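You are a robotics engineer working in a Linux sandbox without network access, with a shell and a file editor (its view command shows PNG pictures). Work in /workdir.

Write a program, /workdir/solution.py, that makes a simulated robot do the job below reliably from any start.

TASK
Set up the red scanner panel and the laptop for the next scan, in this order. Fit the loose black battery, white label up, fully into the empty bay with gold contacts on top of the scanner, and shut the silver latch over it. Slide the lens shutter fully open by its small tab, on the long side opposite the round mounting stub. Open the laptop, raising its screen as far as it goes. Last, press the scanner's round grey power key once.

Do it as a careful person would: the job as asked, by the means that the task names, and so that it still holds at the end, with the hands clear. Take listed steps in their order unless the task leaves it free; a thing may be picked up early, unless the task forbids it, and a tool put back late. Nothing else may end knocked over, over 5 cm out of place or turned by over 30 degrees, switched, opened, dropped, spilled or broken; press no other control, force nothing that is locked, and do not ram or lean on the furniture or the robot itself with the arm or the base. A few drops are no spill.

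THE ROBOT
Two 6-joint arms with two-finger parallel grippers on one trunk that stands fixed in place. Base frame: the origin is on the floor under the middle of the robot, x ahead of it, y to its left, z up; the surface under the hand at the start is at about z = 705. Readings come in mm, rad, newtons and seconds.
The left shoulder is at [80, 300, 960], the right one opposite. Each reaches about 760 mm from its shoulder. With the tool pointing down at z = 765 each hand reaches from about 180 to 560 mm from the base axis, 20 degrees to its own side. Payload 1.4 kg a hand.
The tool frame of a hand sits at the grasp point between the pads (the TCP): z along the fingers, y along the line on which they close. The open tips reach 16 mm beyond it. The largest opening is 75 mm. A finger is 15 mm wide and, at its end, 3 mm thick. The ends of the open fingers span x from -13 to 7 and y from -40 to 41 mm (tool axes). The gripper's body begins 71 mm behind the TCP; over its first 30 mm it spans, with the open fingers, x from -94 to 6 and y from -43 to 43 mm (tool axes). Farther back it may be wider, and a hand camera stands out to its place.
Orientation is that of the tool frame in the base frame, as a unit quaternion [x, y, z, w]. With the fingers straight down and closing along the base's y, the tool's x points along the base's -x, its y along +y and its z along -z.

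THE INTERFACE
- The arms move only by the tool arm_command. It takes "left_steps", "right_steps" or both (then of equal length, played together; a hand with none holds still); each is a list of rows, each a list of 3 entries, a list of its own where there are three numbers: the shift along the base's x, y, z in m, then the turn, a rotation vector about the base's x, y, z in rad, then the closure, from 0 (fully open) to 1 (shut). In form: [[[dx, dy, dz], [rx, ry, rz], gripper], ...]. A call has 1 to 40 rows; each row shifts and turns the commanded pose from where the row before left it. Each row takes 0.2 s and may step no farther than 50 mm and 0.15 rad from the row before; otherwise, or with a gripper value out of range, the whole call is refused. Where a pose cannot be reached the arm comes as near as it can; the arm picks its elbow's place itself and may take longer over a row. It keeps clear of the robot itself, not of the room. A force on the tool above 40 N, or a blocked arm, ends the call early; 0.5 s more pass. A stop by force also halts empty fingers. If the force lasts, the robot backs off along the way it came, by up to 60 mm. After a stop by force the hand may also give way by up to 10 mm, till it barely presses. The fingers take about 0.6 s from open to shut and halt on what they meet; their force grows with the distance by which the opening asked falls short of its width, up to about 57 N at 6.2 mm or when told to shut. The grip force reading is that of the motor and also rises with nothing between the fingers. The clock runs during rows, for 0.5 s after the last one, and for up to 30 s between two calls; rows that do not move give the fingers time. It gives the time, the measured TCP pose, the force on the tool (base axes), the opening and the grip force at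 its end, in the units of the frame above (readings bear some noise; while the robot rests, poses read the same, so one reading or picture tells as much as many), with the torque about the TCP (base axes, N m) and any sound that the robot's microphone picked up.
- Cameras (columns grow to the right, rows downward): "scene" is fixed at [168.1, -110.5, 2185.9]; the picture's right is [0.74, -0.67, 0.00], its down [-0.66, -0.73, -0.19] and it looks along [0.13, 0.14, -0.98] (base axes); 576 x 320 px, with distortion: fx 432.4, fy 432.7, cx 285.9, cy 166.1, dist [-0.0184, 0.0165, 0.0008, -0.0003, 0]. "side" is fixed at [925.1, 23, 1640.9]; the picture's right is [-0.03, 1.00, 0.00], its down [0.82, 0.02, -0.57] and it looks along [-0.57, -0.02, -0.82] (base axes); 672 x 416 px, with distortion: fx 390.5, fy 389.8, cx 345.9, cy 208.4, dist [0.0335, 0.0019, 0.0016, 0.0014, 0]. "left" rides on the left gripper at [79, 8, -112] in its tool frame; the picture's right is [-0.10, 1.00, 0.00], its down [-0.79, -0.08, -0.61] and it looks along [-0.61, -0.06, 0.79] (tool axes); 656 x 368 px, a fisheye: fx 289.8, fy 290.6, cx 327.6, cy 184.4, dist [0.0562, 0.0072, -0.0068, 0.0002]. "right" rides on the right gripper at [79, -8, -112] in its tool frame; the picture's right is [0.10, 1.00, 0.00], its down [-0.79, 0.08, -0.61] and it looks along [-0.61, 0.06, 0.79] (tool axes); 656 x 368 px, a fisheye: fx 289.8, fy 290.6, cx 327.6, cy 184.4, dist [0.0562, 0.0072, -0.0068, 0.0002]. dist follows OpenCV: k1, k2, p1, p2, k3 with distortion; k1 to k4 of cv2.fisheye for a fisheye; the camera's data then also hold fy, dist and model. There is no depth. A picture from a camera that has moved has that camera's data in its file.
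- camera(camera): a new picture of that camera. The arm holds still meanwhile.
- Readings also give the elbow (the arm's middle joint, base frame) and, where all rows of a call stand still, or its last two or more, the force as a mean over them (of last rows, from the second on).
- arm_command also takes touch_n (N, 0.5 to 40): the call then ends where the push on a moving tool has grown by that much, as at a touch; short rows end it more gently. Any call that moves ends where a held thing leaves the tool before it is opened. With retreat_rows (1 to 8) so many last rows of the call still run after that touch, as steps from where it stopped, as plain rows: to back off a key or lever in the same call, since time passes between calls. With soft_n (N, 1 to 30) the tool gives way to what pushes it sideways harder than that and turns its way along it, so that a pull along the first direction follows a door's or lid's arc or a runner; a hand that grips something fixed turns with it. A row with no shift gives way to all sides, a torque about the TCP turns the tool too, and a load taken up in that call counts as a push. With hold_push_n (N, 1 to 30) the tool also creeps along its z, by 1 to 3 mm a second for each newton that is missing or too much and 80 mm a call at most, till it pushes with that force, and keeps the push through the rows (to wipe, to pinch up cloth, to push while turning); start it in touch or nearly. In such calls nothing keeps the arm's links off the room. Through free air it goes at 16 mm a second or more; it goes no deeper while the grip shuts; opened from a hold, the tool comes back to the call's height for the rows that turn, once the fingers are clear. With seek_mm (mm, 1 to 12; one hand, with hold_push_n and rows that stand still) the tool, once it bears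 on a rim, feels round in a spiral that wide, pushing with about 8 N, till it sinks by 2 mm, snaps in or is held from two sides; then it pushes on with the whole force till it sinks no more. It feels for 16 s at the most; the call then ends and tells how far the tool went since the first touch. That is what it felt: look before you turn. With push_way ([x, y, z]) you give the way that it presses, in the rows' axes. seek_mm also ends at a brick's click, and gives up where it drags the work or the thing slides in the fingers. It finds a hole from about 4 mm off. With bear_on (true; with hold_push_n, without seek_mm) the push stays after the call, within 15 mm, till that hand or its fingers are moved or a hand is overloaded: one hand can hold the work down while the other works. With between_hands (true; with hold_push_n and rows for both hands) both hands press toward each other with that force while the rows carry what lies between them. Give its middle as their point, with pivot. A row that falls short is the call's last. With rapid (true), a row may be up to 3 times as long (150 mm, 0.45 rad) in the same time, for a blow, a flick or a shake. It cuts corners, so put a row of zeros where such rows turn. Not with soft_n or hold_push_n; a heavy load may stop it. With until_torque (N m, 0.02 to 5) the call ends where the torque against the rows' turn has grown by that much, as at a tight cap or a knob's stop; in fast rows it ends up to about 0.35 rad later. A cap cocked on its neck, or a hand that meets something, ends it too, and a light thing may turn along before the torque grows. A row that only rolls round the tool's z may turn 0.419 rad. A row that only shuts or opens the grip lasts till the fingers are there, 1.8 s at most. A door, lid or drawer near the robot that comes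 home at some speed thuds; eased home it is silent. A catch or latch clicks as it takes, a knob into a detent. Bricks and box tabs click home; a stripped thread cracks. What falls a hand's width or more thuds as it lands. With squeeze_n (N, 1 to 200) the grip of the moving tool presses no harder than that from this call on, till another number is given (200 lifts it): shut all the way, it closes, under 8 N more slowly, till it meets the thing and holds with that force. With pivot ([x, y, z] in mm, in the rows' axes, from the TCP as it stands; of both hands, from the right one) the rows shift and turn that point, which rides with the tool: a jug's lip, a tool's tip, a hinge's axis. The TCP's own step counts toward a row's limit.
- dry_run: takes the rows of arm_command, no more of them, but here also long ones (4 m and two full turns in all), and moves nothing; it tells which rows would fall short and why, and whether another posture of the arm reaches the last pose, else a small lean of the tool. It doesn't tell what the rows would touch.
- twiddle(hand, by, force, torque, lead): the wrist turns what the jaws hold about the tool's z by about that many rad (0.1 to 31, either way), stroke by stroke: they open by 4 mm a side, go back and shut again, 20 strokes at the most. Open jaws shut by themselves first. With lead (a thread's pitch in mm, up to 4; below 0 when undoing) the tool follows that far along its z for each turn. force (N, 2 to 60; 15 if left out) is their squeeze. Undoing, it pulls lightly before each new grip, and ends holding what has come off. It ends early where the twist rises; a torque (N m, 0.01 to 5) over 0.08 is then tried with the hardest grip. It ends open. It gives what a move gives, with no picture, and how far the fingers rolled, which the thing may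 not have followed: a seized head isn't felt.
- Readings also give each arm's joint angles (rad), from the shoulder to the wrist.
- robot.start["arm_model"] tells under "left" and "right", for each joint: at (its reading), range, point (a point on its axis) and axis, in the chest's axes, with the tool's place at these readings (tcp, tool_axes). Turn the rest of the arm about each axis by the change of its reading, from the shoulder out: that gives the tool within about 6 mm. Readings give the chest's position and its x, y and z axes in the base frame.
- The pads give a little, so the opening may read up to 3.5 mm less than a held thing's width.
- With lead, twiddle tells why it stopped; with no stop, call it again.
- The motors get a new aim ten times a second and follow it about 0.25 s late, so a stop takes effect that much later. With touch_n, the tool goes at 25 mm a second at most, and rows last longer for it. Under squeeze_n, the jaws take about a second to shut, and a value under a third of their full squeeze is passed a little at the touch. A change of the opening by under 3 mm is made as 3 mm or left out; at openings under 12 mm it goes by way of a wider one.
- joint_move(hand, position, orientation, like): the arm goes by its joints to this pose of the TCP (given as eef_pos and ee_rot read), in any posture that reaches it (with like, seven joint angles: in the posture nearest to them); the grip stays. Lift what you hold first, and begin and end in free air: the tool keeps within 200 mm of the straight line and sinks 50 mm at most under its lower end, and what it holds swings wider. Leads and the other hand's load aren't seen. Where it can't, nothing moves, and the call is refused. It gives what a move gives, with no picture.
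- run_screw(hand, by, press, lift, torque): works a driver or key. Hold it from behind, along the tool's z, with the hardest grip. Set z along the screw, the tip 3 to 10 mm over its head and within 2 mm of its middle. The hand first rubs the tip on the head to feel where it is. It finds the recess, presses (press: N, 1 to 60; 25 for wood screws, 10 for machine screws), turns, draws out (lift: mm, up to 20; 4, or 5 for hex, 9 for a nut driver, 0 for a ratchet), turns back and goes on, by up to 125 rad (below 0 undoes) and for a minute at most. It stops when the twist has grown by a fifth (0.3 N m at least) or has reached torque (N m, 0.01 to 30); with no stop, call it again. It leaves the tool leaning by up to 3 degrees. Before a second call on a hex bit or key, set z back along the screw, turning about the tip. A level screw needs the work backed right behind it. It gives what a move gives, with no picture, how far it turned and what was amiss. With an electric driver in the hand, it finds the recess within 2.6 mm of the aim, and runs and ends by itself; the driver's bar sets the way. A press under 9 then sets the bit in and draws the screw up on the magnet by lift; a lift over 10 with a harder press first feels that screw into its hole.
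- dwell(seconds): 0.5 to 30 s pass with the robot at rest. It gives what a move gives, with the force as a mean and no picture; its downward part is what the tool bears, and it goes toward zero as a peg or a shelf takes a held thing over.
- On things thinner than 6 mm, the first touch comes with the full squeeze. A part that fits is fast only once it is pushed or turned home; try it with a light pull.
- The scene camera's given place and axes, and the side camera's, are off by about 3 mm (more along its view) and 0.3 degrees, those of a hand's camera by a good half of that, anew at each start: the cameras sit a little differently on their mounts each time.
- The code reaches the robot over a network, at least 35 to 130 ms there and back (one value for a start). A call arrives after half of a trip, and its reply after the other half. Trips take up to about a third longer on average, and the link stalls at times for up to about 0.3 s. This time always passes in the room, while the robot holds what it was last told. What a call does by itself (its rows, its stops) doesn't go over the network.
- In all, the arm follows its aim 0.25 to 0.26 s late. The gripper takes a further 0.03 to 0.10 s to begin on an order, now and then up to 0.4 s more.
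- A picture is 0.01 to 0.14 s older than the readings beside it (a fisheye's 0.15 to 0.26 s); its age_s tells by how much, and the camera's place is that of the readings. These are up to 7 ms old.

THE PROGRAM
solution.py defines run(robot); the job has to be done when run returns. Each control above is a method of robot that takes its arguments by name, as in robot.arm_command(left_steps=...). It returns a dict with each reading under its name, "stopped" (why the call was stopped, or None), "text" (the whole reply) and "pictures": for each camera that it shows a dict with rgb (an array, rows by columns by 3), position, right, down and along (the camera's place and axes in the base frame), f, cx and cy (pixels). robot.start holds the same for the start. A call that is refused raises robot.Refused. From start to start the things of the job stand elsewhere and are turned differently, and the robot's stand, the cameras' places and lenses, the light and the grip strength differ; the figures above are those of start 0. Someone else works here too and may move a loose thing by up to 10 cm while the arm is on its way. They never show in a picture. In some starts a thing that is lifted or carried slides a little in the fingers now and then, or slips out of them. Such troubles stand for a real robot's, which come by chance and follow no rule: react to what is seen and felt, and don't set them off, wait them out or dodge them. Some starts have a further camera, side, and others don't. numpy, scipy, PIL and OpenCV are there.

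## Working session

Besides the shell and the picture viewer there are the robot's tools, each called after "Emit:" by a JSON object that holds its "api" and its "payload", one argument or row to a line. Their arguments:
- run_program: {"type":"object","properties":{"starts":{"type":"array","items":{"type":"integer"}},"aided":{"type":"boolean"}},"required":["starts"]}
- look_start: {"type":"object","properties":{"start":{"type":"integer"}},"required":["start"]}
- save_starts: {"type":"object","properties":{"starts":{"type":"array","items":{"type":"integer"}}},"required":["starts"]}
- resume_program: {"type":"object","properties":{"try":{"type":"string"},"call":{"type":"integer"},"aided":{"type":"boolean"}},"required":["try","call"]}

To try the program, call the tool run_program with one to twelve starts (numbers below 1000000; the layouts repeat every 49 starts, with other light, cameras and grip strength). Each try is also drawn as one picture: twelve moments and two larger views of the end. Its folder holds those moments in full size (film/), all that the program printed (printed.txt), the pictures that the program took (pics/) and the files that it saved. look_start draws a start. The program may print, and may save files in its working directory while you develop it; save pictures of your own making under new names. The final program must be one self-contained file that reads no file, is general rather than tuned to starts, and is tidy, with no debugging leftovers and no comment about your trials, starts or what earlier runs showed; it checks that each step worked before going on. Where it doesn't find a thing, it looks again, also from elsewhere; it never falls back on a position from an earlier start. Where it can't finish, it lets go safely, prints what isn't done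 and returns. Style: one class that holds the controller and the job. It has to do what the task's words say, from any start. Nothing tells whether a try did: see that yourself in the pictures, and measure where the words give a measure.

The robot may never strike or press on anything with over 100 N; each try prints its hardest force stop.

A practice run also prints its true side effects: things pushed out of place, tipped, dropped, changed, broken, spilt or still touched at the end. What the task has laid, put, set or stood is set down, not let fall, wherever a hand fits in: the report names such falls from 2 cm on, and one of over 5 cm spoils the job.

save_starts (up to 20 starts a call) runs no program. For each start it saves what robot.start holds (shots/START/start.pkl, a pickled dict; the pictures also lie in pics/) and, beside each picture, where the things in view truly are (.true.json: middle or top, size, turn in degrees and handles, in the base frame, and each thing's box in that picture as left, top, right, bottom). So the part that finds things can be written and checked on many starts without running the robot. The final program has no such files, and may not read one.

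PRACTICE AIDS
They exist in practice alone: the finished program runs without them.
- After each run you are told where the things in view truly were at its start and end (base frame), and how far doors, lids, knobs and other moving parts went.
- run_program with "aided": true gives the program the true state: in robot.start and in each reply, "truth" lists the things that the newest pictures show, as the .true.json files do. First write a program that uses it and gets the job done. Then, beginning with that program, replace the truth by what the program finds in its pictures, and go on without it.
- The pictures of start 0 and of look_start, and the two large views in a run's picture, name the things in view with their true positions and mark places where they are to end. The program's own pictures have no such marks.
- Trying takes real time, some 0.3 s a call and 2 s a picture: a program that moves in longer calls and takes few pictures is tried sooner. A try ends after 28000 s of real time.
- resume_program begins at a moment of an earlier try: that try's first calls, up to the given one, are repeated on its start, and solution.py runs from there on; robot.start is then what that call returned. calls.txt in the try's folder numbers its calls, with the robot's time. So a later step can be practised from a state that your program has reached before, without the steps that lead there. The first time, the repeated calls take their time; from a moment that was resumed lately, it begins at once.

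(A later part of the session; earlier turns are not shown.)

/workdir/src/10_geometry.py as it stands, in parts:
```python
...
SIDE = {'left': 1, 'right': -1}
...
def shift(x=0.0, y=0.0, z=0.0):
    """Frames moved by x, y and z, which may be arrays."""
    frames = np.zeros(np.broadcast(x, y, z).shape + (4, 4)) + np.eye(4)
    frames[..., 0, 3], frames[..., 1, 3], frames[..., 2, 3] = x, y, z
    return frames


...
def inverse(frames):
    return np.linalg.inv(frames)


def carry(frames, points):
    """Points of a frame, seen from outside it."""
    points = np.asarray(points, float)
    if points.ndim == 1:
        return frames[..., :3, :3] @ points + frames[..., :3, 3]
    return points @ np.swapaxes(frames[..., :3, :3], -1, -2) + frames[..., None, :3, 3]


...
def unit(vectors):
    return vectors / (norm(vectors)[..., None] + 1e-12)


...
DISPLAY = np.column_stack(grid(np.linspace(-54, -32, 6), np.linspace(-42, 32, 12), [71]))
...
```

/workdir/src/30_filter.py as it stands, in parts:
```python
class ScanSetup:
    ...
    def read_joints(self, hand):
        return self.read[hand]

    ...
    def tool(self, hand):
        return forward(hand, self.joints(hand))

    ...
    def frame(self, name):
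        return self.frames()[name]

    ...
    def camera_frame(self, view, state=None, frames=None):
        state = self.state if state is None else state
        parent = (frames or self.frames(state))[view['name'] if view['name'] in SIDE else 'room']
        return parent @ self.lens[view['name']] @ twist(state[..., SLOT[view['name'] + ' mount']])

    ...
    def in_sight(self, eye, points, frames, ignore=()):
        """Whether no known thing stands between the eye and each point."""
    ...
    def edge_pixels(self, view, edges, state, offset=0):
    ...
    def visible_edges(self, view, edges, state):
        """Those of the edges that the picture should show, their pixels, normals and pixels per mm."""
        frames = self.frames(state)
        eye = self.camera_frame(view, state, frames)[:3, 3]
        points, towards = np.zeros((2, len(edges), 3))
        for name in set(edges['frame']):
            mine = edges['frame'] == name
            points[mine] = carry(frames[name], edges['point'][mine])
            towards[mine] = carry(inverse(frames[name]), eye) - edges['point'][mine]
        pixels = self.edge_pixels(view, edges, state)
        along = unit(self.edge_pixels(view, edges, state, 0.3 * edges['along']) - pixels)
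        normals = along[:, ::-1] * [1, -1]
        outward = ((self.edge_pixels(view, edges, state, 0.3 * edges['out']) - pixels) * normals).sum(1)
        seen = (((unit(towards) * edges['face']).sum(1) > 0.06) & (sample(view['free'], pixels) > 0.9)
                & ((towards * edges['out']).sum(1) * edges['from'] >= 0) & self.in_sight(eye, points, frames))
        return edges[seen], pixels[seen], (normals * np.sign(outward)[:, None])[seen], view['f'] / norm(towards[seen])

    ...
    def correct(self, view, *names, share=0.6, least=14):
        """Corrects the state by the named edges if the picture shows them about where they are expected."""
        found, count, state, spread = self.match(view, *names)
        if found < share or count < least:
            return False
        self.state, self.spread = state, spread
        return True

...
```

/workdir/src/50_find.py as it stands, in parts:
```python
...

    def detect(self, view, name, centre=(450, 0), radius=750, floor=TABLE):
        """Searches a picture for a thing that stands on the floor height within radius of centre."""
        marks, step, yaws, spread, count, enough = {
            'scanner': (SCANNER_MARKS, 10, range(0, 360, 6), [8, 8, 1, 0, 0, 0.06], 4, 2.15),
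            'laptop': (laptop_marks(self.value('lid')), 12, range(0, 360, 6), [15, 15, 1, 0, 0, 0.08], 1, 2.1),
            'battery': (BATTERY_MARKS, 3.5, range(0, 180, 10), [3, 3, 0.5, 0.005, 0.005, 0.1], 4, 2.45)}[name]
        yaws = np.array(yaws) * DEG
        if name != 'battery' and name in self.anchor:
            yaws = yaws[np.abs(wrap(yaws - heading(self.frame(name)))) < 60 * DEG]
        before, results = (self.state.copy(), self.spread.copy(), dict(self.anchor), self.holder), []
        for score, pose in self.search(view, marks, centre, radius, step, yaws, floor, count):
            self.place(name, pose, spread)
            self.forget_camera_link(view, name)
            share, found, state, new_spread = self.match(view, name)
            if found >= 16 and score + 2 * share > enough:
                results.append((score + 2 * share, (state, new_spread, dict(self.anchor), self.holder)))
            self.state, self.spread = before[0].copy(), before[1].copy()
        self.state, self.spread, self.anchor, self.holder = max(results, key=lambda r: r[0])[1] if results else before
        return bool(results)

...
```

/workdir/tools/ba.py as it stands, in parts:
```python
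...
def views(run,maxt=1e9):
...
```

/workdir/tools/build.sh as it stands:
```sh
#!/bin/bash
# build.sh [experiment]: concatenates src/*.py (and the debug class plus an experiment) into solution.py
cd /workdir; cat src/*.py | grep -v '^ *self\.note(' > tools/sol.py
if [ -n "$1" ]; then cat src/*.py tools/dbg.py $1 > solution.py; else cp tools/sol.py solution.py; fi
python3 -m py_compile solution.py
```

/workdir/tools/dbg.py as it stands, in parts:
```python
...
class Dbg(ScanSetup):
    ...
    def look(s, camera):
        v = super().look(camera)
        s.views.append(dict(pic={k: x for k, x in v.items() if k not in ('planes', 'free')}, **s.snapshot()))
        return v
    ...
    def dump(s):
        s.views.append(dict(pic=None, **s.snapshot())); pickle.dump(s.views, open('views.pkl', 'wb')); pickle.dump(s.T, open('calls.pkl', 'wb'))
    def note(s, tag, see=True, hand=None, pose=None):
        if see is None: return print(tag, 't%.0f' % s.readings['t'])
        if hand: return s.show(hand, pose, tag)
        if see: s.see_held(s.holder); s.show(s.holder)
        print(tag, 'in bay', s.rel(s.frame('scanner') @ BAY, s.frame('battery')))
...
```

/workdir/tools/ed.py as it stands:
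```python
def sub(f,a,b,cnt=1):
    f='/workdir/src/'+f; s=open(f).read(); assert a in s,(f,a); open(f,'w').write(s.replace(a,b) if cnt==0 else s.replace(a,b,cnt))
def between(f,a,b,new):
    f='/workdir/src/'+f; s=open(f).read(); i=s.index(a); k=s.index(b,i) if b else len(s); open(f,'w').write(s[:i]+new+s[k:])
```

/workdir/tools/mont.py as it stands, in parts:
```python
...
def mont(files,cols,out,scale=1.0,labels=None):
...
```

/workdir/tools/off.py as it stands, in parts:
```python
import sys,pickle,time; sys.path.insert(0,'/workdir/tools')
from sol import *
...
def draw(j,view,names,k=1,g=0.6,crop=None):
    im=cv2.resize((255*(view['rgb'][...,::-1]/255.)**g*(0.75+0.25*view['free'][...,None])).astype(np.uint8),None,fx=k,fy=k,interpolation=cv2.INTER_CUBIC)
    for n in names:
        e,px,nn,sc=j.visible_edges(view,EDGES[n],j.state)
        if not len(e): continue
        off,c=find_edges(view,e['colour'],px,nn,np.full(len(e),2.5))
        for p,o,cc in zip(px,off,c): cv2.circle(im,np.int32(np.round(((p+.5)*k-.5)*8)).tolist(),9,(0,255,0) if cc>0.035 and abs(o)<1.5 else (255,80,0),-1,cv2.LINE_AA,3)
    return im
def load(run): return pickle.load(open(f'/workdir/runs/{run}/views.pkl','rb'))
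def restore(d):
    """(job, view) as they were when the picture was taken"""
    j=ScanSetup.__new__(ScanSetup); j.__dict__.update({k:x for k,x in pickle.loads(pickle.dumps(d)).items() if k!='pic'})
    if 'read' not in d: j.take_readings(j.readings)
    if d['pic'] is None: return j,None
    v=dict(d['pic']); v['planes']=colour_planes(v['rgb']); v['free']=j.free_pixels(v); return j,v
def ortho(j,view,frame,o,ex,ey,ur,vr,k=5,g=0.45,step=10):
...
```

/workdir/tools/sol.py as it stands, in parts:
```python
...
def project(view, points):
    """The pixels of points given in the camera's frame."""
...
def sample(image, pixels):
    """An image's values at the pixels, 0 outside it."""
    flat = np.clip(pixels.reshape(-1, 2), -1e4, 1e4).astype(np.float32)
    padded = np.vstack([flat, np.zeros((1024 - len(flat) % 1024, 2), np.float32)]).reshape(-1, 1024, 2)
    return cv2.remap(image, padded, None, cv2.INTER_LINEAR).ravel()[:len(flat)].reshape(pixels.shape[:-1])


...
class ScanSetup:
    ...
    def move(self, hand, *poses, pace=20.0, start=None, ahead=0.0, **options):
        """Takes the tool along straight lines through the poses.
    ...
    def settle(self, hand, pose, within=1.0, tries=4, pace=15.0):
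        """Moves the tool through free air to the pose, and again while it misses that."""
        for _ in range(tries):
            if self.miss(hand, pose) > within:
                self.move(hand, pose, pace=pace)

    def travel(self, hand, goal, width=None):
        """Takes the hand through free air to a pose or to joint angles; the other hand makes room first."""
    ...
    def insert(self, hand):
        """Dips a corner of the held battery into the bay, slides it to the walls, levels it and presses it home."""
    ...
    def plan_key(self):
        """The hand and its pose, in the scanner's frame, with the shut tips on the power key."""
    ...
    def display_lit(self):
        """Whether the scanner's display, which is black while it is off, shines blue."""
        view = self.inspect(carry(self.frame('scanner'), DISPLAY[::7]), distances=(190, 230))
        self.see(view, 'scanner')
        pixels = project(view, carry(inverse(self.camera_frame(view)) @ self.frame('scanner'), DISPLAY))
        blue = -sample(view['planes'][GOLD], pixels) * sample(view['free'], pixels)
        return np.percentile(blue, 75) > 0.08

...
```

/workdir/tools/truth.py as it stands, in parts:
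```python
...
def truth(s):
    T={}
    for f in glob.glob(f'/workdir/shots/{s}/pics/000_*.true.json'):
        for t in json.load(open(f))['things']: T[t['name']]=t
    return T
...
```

```bash
cd /workdir; python3 - <<'EOF'
import sys; sys.path.insert(0,'/workdir/tools')
from ed import *
between('30_filter.py',"        outward = ((self.edge_pixels","        return edges[seen]","""        bounding = edges['from'] < 0
        outside = self.edge_pixels(view, edges, state, 0.3 * (edges['out'] + edges['face'] * bounding[:, None]))
        outward = ((outside - pixels) * normals).sum(1)
        seen = (((unit(towards) * edges['face']).sum(1) > 0.06 * ~bounding) & (sample(view['free'], pixels) > 0.9)
                & ((towards * edges['out']).sum(1) * edges['from'] >= 0) & self.in_sight(eye, points, frames))
""")
sub('50_find.py',"centre=(450, 0), radius=750","centre=(650, 150), radius=560")
EOF
tools/build.sh; tools/py <<'EOF'
ims=[];lab=[]
for run in ('019_start2','019_start14','019_start25','019_start3'):
    V=load(run); ts=[c[1] for c in pickle.load(open(f'/workdir/runs/{run}/calls.pkl','rb'))]
    t={'019_start2':466,'019_start14':225,'019_start25':396,'019_start3':303}[run]
    k=min((k for k,d in enumerate(V) if d['pic'] is not None and d['pic']['name'] in SIDE),key=lambda k:abs(V[k]['readings']['t']-t))
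    j,v=restore(V[k]); j.correct(v,'scanner'); im=draw(j,v,[],1,0.8)
    for p in project(v, carry(inverse(j.camera_frame(v)) @ j.frame('scanner'), DISPLAY[[0,11,60,71]])): cv2.circle(im,np.int32(p).tolist(),1,(0,255,0),-1)
    ims.append(im); lab.append('%s %d'%(run,k))
mont(ims,2,'/workdir/v/a.png',1,lab)
EOF
```

```text
(no output)
```

View /workdir/v/a.png

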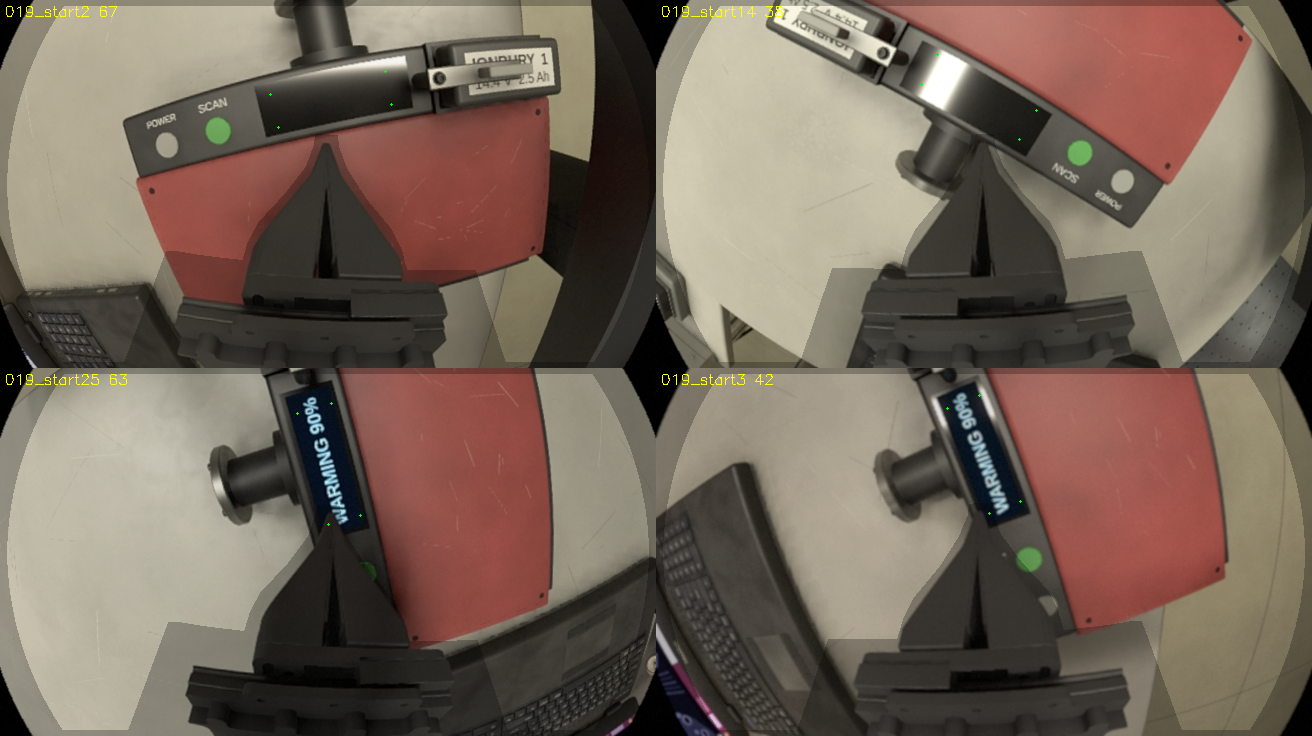

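```bash
cd /workdir; for r in 019_start2 019_start14 019_start3 018_start0; do tools/pr $r 150 | awk '/^DONE open the lap/{p=1} p' | grep "^key\|HEARD\|display\|!!"; echo; done; tools/py <<'EOF'
ims=[];lab=[]
for run in ('019_start2','019_start14'):
    V=load(run)
    ks=[k for k,d in enumerate(V) if d['pic'] is not None and d['pic']['name']=='scene']
    for k in (ks[-2],ks[-1]):
        j,v=restore(V[k]); ims.append(ortho(j,v,j.frame('scanner'),(0,0,70),(0,1,0),(-1,0,0),(-160,160),(-25,85),2,0.7,40)); lab.append('%s %.0f'%(run,V[k]['readings']['t']))
mont(ims,2,'/workdir/v/a.png',1,lab)
EOF
```

```text
key r t459 err [-0.1  0.5  8.8] [ 0.1 -0.1  0.5] F [-0.2, -0.5, 1.9] w 0.0 39.0
  HEARD 460.5 click
key r t460 err [ 0.3 -0.3 -1.2] [-0.1  0.1 -0.3] F [-4.8, -2.8, 2.8] w 0.0 39.4
key r t462 err [ 0.  -0.5 -1.9] [-0.   0.1 -0.3] F [-0.8, -0.1, 9.2] w 0.0 39.5
display [-0.   -0.    0.01] t466
display [-0.    0.    0.01] t467
display [-0.    0.    0.01] t469

key l t217 err [-0.3 -0.1  7.2] [-0.   0.1  0. ] F [-0.2, 0.5, 1.4] w 0.0 37.4
  HEARD 218.4 click
key l t218 err [ 0.6  0.6 -1. ] [-0.   0.   0.1] F [-0.3, 0.2, 4.5] w 0.0 37.1
key l t220 err [ 0.6  0.7 -1.4] [-0.  -0.   0.2] F [1.6, -0.5, 9.7] w 0.0 37.2
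display [-0.    0.    0.08] t225

key l t296 err [ 2.4 -2.1  9.2] [-0.4 -0.3  0.4] F [-1.1, 1.0, -0.1] w 0.0 43.7
  HEARD 297.3 click
key l t297 err [ 1.9 -0.7 -1.2] [-0.1 -0.3 -0.3] F [0.2, -0.5, 4.3] w 0.0 43.8
key l t298 err [ 2.2 -0.6 -1.7] [-0.  -0.4 -0.3] F [3.1, -1.8, 8.7] w 0.0 43.6
display [0.11 0.15 0.28] t303

key l t301 err [ 0.4 -1.4  6.4] [-0.2 -0.1  0.1] F [1.9, -2.4, 0.7] w 0.0 39.2
  HEARD 302.2 click
key l t302 err [-0.1  0.5 -1.1] [ 0.1 -0.1 -0.2] F [-0.5, -1.9, 4.3] w 0.0 39.3
key l t304 err [ 0.2  1.4 -2.6] [ 0.3 -0.2 -0.3] F [1.4, -1.0, 12.6] w 0.0 39.4
```

View /workdir/v/a.png

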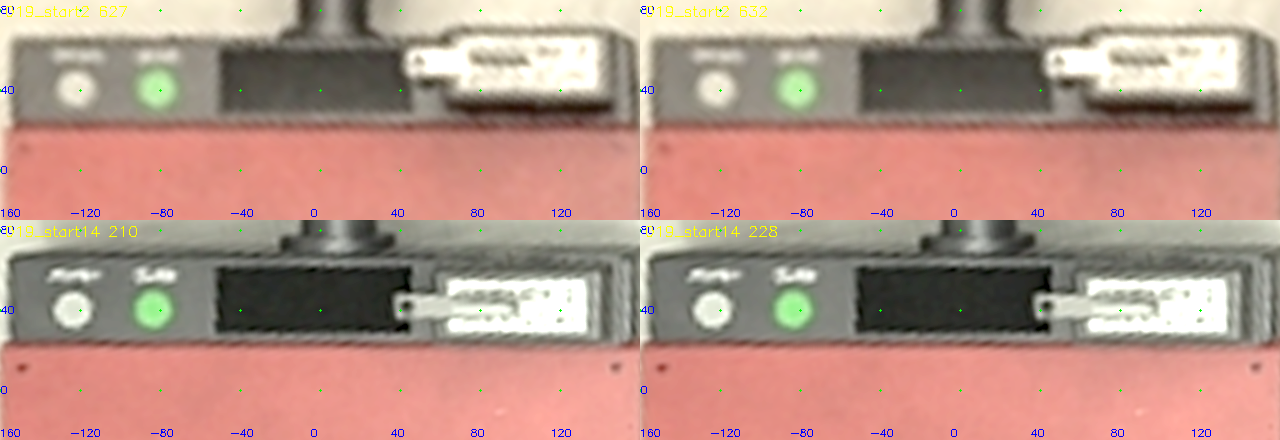

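```bash
cd /workdir; for r in 019_start2 019_start14 019_start3 019_start25 019_start36 019_start8; do echo $r; tools/pr $r 150 | grep "HEARD\|in bay\|^DONE fit" | tr '\n' ';' | cut -c1-900; echo; done; tail -22 runs/019_start14/calls.txt; cat exp/e11.py; ls exp
```

```text
019_start2
hover in bay [ 3.8  4.2 15.2  4.1 -7.   0. ];down in bay [ 4.2  3.8  9.   3.8 -7.2 -0.3];  HEARD 82.5 snap;in in bay [ 0.8 -0.5  0.9  0.4 -0.2 -0.1];end in bay [-0.4  0.   1.3  0.1 -0.  -0.3];left in bay [-0.5 -0.2  1.2 -0.7  0.1 -0.2];DONE fit the battery t87;  HEARD 109.3 click;  HEARD 460.5 click;

019_start14
hover in bay [ 2.6  3.8 16.3  4.1 -6.8 -0.3];down in bay [ 4.9  4.3 11.1  4.3 -7.2 -0.1];  HEARD 66.8 snap;in in bay [-1.6  1.2 -0.1  0.5  0.2 -0. ];end in bay [-0.7  1.7  0.8  0.7  0.1 -0. ];left in bay [-0.6  2.   0.6  0.9  0.   0. ];DONE fit the battery t72;  HEARD 90.8 click;  HEARD 218.4 click;

019_start3
hover in bay [-2.   2.  13.9  3.5  6.6  0.5];down in bay [-6.5  5.6 12.1  4.3  7.6  0.2];  HEARD 41.9 snap;in in bay [ 0.   1.4  2.1  0.6  0.4 -0.4];end in bay [-0.3  1.5  2.   0.7  0.3 -0.6];left in bay [-0.7  1.1  2.   1.   0.2 -0.5];DONE fit the battery t47;  HEARD 70.0 click;  HEARD 297.3 click;

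019_start25
hover in bay [ 3.2  3.3 16.1  4.1 -6.8 -0.3];down in bay [ 4.3  4.5  9.9  4.2 -7.3 -0.1];  HEARD 43.1 snap;in in bay [-3.   1.1  2.2  0.4  0.5  0.2];end in bay [-0.8  1.   1.9  0.6  0.2  0.2];left in bay [-0.6  0.9  1.8  1.   0.1  0.1];DONE fit the battery t48;  HEARD 73.4 click;  HEARD 391.4 click;

019_start36
hover in bay [-2.7  4.4 11.9  4.1  6.6  0.2];down in bay [-6.6  2.8 10.4  3.9  7.7  0.4];in in bay [-1.   1.9  2.5  0.   0.5 -0.5];  HEARD 56.2 snap;end in bay [-3.1  2.9 -2.3 -0.8  0.3 -0.7];left in bay [-1.6  1.9 -3.2 -0.7  0.  -0.6];DONE fit the battery t62;  HEARD 107.0 click;

019_start8
hover in bay [ 4.9  4.6 15.3  4.1 -7.  -0.3];down in bay [ 5.2  1.2 11.3  3.4 -7.3 -0.3];in in bay [ 1.6 -3.3  4.1 -0.6 -0.8 -0.2];end in bay [-0.8 -4.   4.5 -1.3 -0.5 -0.1];hover in bay [ 3.9  2.7 14.8  3.9 -7.1 -0.2];down in bay [ 4.3  4.4  7.8  3.9 -7.  -0.2];in in bay [ 1.4 -2.4  1.  -0.2 -0.9  0.2];  HEARD 57.4 snap;end in bay [-0.  -1.3 -0.3 -1.  -0.7  0.1];left in bay [-0.3 -1.4 -0.4 -1.2 -0.5 -0.1];DONE fit the battery t64;  HEARD 85.4 click;

157 203.3 s arm_command
158 205.0 s arm_command
159 205.1 s camera
160 205.2 s camera
161 206.6 s arm_command
162 210.3 s arm_command
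163 210.3 s camera
164 210.4 s camera
165 210.5 s camera
166 214.3 s arm_command
167 214.4 s camera
168 215.7 s arm_command
169 215.7 s camera
170 217.0 s arm_command
171 218.4 s arm_command
172 219.6 s arm_command
173 221.4 s arm_command
174 224.9 s arm_command
175 225.0 s camera
176 228.4 s arm_command
177 228.5 s camera
178 228.6 s camera
def run(robot): guarded(robot, job)
def job(j):
    j.survey(); j.place('battery', j.frame('scanner')@BAY, [1]*6, 'scanner') if False else None
    for step in (j.open_laptop, lambda: j.put_back('laptop')):
        print('STEP', step.__name__, j.readings['t'])
        print('->', step())
    eye=None
    for d,way in (((420,),[0,-1,0.3]),((500,),[-0.6,-1,0.5]),((400,),[0.5,-1,0.8])):
        v=j.inspect(carry(j.frame('lid'), EDGES['screen']['point'][::4]-2*UP), j.frame('laptop')[:3,:3]@way, d); j.see_base(); j.scan(v,'lid',np.arange(15,136,6)*DEG,3*DEG,'screen')
    for h in SIDE: j.park(h)
    for c in j.fixed_cameras: j.look(c)
    print('\n'*2500)
all.py
e1.py
e10.py
e11.py
e2.py
e3.py
e4.py
e5.py
e6.py
e7.py
e8.py
e9.py
```

```bash
cd /workdir; cat >> tools/dbg.py <<'EOF'
def resumed(robot, run, t, job):
    """goes on from the state kept with the last picture at robot time t"""
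    V = pickle.load(open(f'/workdir/runs/{run}/views.pkl', 'rb'))
    d = [d for d in V if abs(d['readings']['t'] - t) < 0.06][0]
    robot.start['pictures'] = {'scene': None}
    j = Dbg(robot); truth = j.truth
    j.__dict__.update({k: x for k, x in d.items() if k != 'pic'}); j.truth = truth
    try: job(j)
    except Exception:
        import traceback, sys; traceback.print_exc(file=sys.stdout)
    j.dump(); print('\n' * 2500)
EOF
cat > exp/e12.py <<'EOF'
def run(robot): resumed(robot, '019_start14', 215.7, job)
def job(j):
    hand, pose = j.plan_key(); pose = j.frame('scanner') @ pose
    def tell():
        j.look(hand); j.look('scene')
        print([(k, {a: b for a, b in t.items() if a not in ('box', 'size', 'name', 'handles', 'handle')}) for k, t in j.truth.items() if 'power key' in k])
    j.settle(hand, shift(z=8) @ pose, 1.5, 3)
    for n in range(2):
        for z in (3, 1, -1, -3, -5):
            j.move(hand, shift(z=z) @ pose, pace=5, start=shift(z=z + (5 if z == 3 else 2)) @ pose); j.note('key', False, hand, pose); print(j.readings['text'][-100:].split('\n')[-1]); tell()
        j.move(hand, shift(z=45) @ j.tool(hand), pace=15, ahead=j.read_joints(hand) - j.aim[hand])
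        print(j.display_lit()); tell()
        print(list(j.truth)); print(j.truth.get('red scanner panel'))
        j.travel(hand, shift(z=45) @ pose); j.settle(hand, shift(z=8) @ pose, 1.5, 3)
EOF
tools/build.sh exp/e12.py
```

```text
(no output)
```

Emit:
{"api": "resume_program", "payload": {
  "try": "019_start14",
  "call": 168,
  "aided": true
}}

```text
start 14: the program ran to its end; ended at 254 s after 49 calls; force stops 0; side effects: none; picture: runs/020_start14/film.png
truly, at the start (base frame, mm): red scanner panel middle [427.0, 122.0, 755.0], turned -136.0 degrees; battery latch middle [472.0, 93.0, 811.0], turned to 90.0 degrees (shut 0.0, open 90.0); lens shutter middle [328.0, 44.0, 742.0], slid to 0.0 (shut 0.0, open 34.0); laptop lid middle [563.0, 549.0, 815.0], turned to 30.0 degrees (shut 0.0, open 110.0); scanner power key middle [371.0, 237.0, 775.0], slid to -0.0 (shut 0.0, open 2.0); scanner scan key middle [398.0, 209.0, 775.0], slid to -0.0 (shut 0.0, open 2.0); battery pack middle [212.0, 283.0, 720.0], turned -45.0 degrees; laptop space key middle [497.0, 561.0, 738.0], slid to -0.0 (shut 0.0, open 2.0); laptop middle [527.0, 553.0, 725.0], turned -42.0 degrees; laptop enter key middle [624.0, 496.0, 738.0], slid to -0.0 (shut 0.0, open 2.0); laptop escape key middle [475.0, 710.0, 738.0], slid to -0.0 (shut 0.0, open 2.0)
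truly, at the end (base frame, mm): red scanner panel middle [427.0, 122.0, 755.0], turned -136.0 degrees; battery latch middle [518.0, 92.0, 811.0], turned to 0.0 degrees (shut 0.0, open 90.0); lens shutter middle [351.0, 20.0, 742.0], slid to 34.0 (shut 0.0, open 34.0); laptop lid middle [702.0, 701.0, 848.0], turned to 129.9 degrees (shut 0.0, open 110.0); scanner power key middle [371.0, 237.0, 775.0], slid to -0.0 (shut 0.0, open 2.0); scanner scan key middle [398.0, 209.0, 775.0], slid to -0.0 (shut 0.0, open 2.0); battery pack middle [532.0, 78.0, 789.0], turned -136.0 degrees; laptop space key middle [497.0, 562.0, 738.0], slid to -0.0 (shut 0.0, open 2.0); laptop middle [527.0, 554.0, 725.0], turned -42.0 degrees; laptop enter key middle [624.0, 497.0, 738.0], slid to -0.0 (shut 0.0, open 2.0)
truly, parts that move: battery latch turns from 0 (shut) to 90 (open) degrees: 90 at the start, 0 to 90 on the way, 0 at the end; lens shutter slides from 0 (shut) to 34 (open) mm: 0 at the start, 0 to 34 on the way, 34 at the end; laptop lid turns from 0 (shut) to 110 (open) degrees: 30 at the start, 30 to 130 on the way, 129.9 at the end; scanner power key slides from 0 (shut) to 2 (open) mm: -0 at the start, -0 to 1.5 on the way, -0 at the end; scanner scan key slides from 0 (shut) to 2 (open) mm: -0 at the start, -0 to -0 on the way, -0 at the end; laptop space key slides from 0 (shut) to 2 (open) mm: -0 at the start, -0 to -0 on the way, -0 at the end; laptop enter key slides from 0 (shut) to 2 (open) mm: -0 at the start, -0 to -0 on the way, -0 at the end; laptop escape key slides from 0 (shut) to 2 (open) mm: -0 at the start, -0 to -0 on the way, -0 at the end
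```

```bash
cd /workdir; tools/pr 020_start14 330 | cut -c1-330
```

```text
/workdir/runs/020_start14
key l t218 err [0.1 0.  2.2] [-0.3  0.3  0.2] F [-0.3, 0.3, 1.7] w 0.0 37.5
chest axes: [[1.0, 0.0, 0.0], [0.0, 1.0, 0.0], [0.0, 0.0, 1.0]]
[('scanner power key', {'centre': [371.0, 237.0, 775.0], 'moves': 'slides', 'axis': [0.0, 0.0, -1.0], 'now': -0.0, 'shut_open': [0.0, 2.0]})]
key l t220 err [0.1 0.4 0.2] [-0.2  0.3  0.3] F [0.6, -0.9, 2.3] w 0.0 38.0
chest axes: [[1.0, 0.0, 0.0], [0.0, 1.0, 0.0], [0.0, 0.0, 1.0]]
[('scanner power key', {'centre': [371.0, 237.0, 775.0], 'moves': 'slides', 'axis': [0.0, 0.0, -1.0], 'now': -0.0, 'shut_open': [0.0, 2.0]})]
  HEARD 220.8 click
key l t221 err [-0.1  0.4 -0.8] [-0.3  0.2  0.3] F [-0.1, -0.4, 2.5] w 0.0 37.0
heard: click
[('scanner power key', {'centre': [371.0, 237.0, 775.0], 'moves': 'slides', 'axis': [0.0, 0.0, -1.0], 'now': 0.8, 'shut_open': [0.0, 2.0]})]
key l t222 err [-0.2  0.1 -1.7] [-0.2  0.2  0.3] F [0.1, 0.1, 3.4] w 0.0 37.3
chest axes: [[1.0, 0.0, 0.0], [0.0, 1.0, 0.0], [0.0, 0.0, 1.0]]
[('scanner power key', {'centre': [371.0, 237.0, 774.0], 'moves': 'slides', 'axis': [0.0, 0.0, -1.0], 'now': 1.5, 'shut_open': [0.0, 2.0]})]
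key l t223 err [-0.2 -0.2 -1.7] [-0.3  0.3  0.2] F [0.1, -0.4, 4.8] w 0.0 37.5
chest axes: [[1.0, 0.0, 0.0], [0.0, 1.0, 0.0], [0.0, 0.0, 1.0]]
[('scanner power key', {'centre': [371.0, 237.0, 774.0], 'moves': 'slides', 'axis': [0.0, 0.0, -1.0], 'now': 1.5, 'shut_open': [0.0, 2.0]})]
  see 10 left ('scanner',) 1.00 84 True
display [-0.    0.    0.08] t229
True
[('scanner power key', {'centre': [371.0, 237.0, 775.0], 'moves': 'slides', 'axis': [0.0, 0.0, -1.0], 'now': -0.0, 'shut_open': [0.0, 2.0]}), ('laptop power key', {'centre': [755.0, 495.0, 738.0], 'moves': 'slides', 'axis': [0.0, 0.0, -1.0], 'now': -0.0, 'shut_open': [0.0, 2.0]})]
['red scanner panel', 'battery latch', 'lens shutter', 'laptop lid', 'scanner power key', 'scanner scan key', 'battery pack', 'laptop space key', 'laptop', 'laptop enter key', 'laptop power key']
{'name': 'red scanner panel', 'centre': [427.0, 122.0, 755.0], 'size': [241.0, 320.0, 100.0], 'yaw': -136.0, 'tilt': 0, 'foot_top_z': [705.0, 804.0]}
key l t237 err [ 0.2 -0.1  3.5] [ 0.1  0.  -0.3] F [-1.6, 0.5, 0.9] w 0.0 37.7
chest axes: [[1.0, 0.0, 0.0], [0.0, 1.0, 0.0], [0.0, 0.0, 1.0]]
[('scanner power key', {'centre': [371.0, 237.0, 775.0], 'moves': 'slides', 'axis': [0.0, 0.0, -1.0], 'now': -0.0, 'shut_open': [0.0, 2.0]}), ('laptop power key', {'centre': [755.0, 495.0, 738.0], 'moves': 'slides', 'axis': [0.0, 0.0, -1.0], 'now': -0.0, 'shut_open': [0.0, 2.0]})]
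key l t238 err [1.3 0.3 1.8] [ 0.2 -0.1  0.1] F [0.4, 0.3, 1.4] w 0.0 37.9
chest axes: [[1.0, 0.0, 0.0], [0.0, 1.0, 0.0], [0.0, 0.0, 1.0]]
[('scanner power key', {'centre': [371.0, 237.0, 775.0], 'moves': 'slides', 'axis': [0.0, 0.0, -1.0], 'now': -0.0, 'shut_open': [0.0, 2.0]}), ('laptop power key', {'centre': [755.0, 495.0, 738.0], 'moves': 'slides', 'axis': [0.0, 0.0, -1.0], 'now': -0.0, 'shut_open': [0.0, 2.0]})]
key l t240 err [1.5 0.1 0.9] [ 0.2 -0.2  0. ] F [0.0, 0.5, 2.2] w 0.0 37.9
chest axes: [[1.0, 0.0, 0.0], [0.0, 1.0, 0.0], [0.0, 0.0, 1.0]]
[('scanner power key', {'centre': [371.0, 237.0, 775.0], 'moves': 'slides', 'axis': [0.0, 0.0, -1.0], 'now': -0.0, 'shut_open': [0.0, 2.0]}), ('laptop power key', {'centre': [755.0, 495.0, 738.0], 'moves': 'slides', 'axis': [0.0, 0.0, -1.0], 'now': -0.0, 'shut_open': [0.0, 2.0]})]
  HEARD 240.8 click
key l t241 err [ 1.9  0.4 -0.7] [ 0.2 -0.2 -0. ] F [-0.5, -0.1, 1.8] w 0.0 38.0
heard: click
[('scanner power key', {'centre': [371.0, 237.0, 775.0], 'moves': 'slides', 'axis': [0.0, 0.0, -1.0], 'now': 0.7, 'shut_open': [0.0, 2.0]}), ('laptop power key', {'centre': [755.0, 495.0, 738.0], 'moves': 'slides', 'axis': [0.0, 0.0, -1.0], 'now': -0.0, 'shut_open': [0.0, 2.0]})]
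key l t242 err [ 1.8  0.4 -1.9] [ 0.2 -0.1 -0. ] F [-1.4, 0.0, 3.1] w 0.0 37.6
chest axes: [[1.0, 0.0, 0.0], [0.0, 1.0, 0.0], [0.0, 0.0, 1.0]]
[('scanner power key', {'centre': [371.0, 237.0, 774.0], 'moves': 'slides', 'axis': [0.0, 0.0, -1.0], 'now': 1.5, 'shut_open': [0.0, 2.0]}), ('laptop power key', {'centre': [755.0, 495.0, 738.0], 'moves': 'slides', 'axis': [0.0, 0.0, -1.0], 'now': -0.0, 'shut_open': [0.0, 2.0]})]
  see 23 left ('scanner',) 0.99 84 True
display [0.1  0.13 0.23] t247
True
[('scanner power key', {'centre': [371.0, 237.0, 775.0], 'moves': 'slides', 'axis': [0.0, 0.0, -1.0], 'now': -0.0, 'shut_open': [0.0, 2.0]}), ('laptop power key', {'centre': [755.0, 495.0, 738.0], 'moves': 'slides', 'axis': [0.0, 0.0, -1.0], 'now': -0.0, 'shut_open': [0.0, 2.0]})]
['red scanner panel', 'battery latch', 'lens shutter', 'laptop lid', 'scanner power key', 'scanner scan key', 'battery pack', 'laptop space key', 'laptop', 'laptop enter key', 'laptop power key']
{'name': 'red scanner panel', 'centre': [427.0, 122.0, 755.0], 'size': [241.0, 320.0, 100.0], 'yaw': -136.0, 'tilt': 0, 'foot_top_z': [705.0, 804.0]}
```

```bash
cd /workdir; ls; wc -l src/*
```

```text
__pycache__
exp
pics
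runs
shots
solution.py
src
start0
tools
v
  293 src/10_geometry.py
  186 src/20_vision.py
  292 src/30_filter.py
  227 src/40_motion.py
  102 src/50_find.py
  203 src/60_battery.py
  126 src/70_controls.py
   88 src/75_laptop.py
  121 src/80_drag.py
   47 src/90_job.py
 1685 total
```

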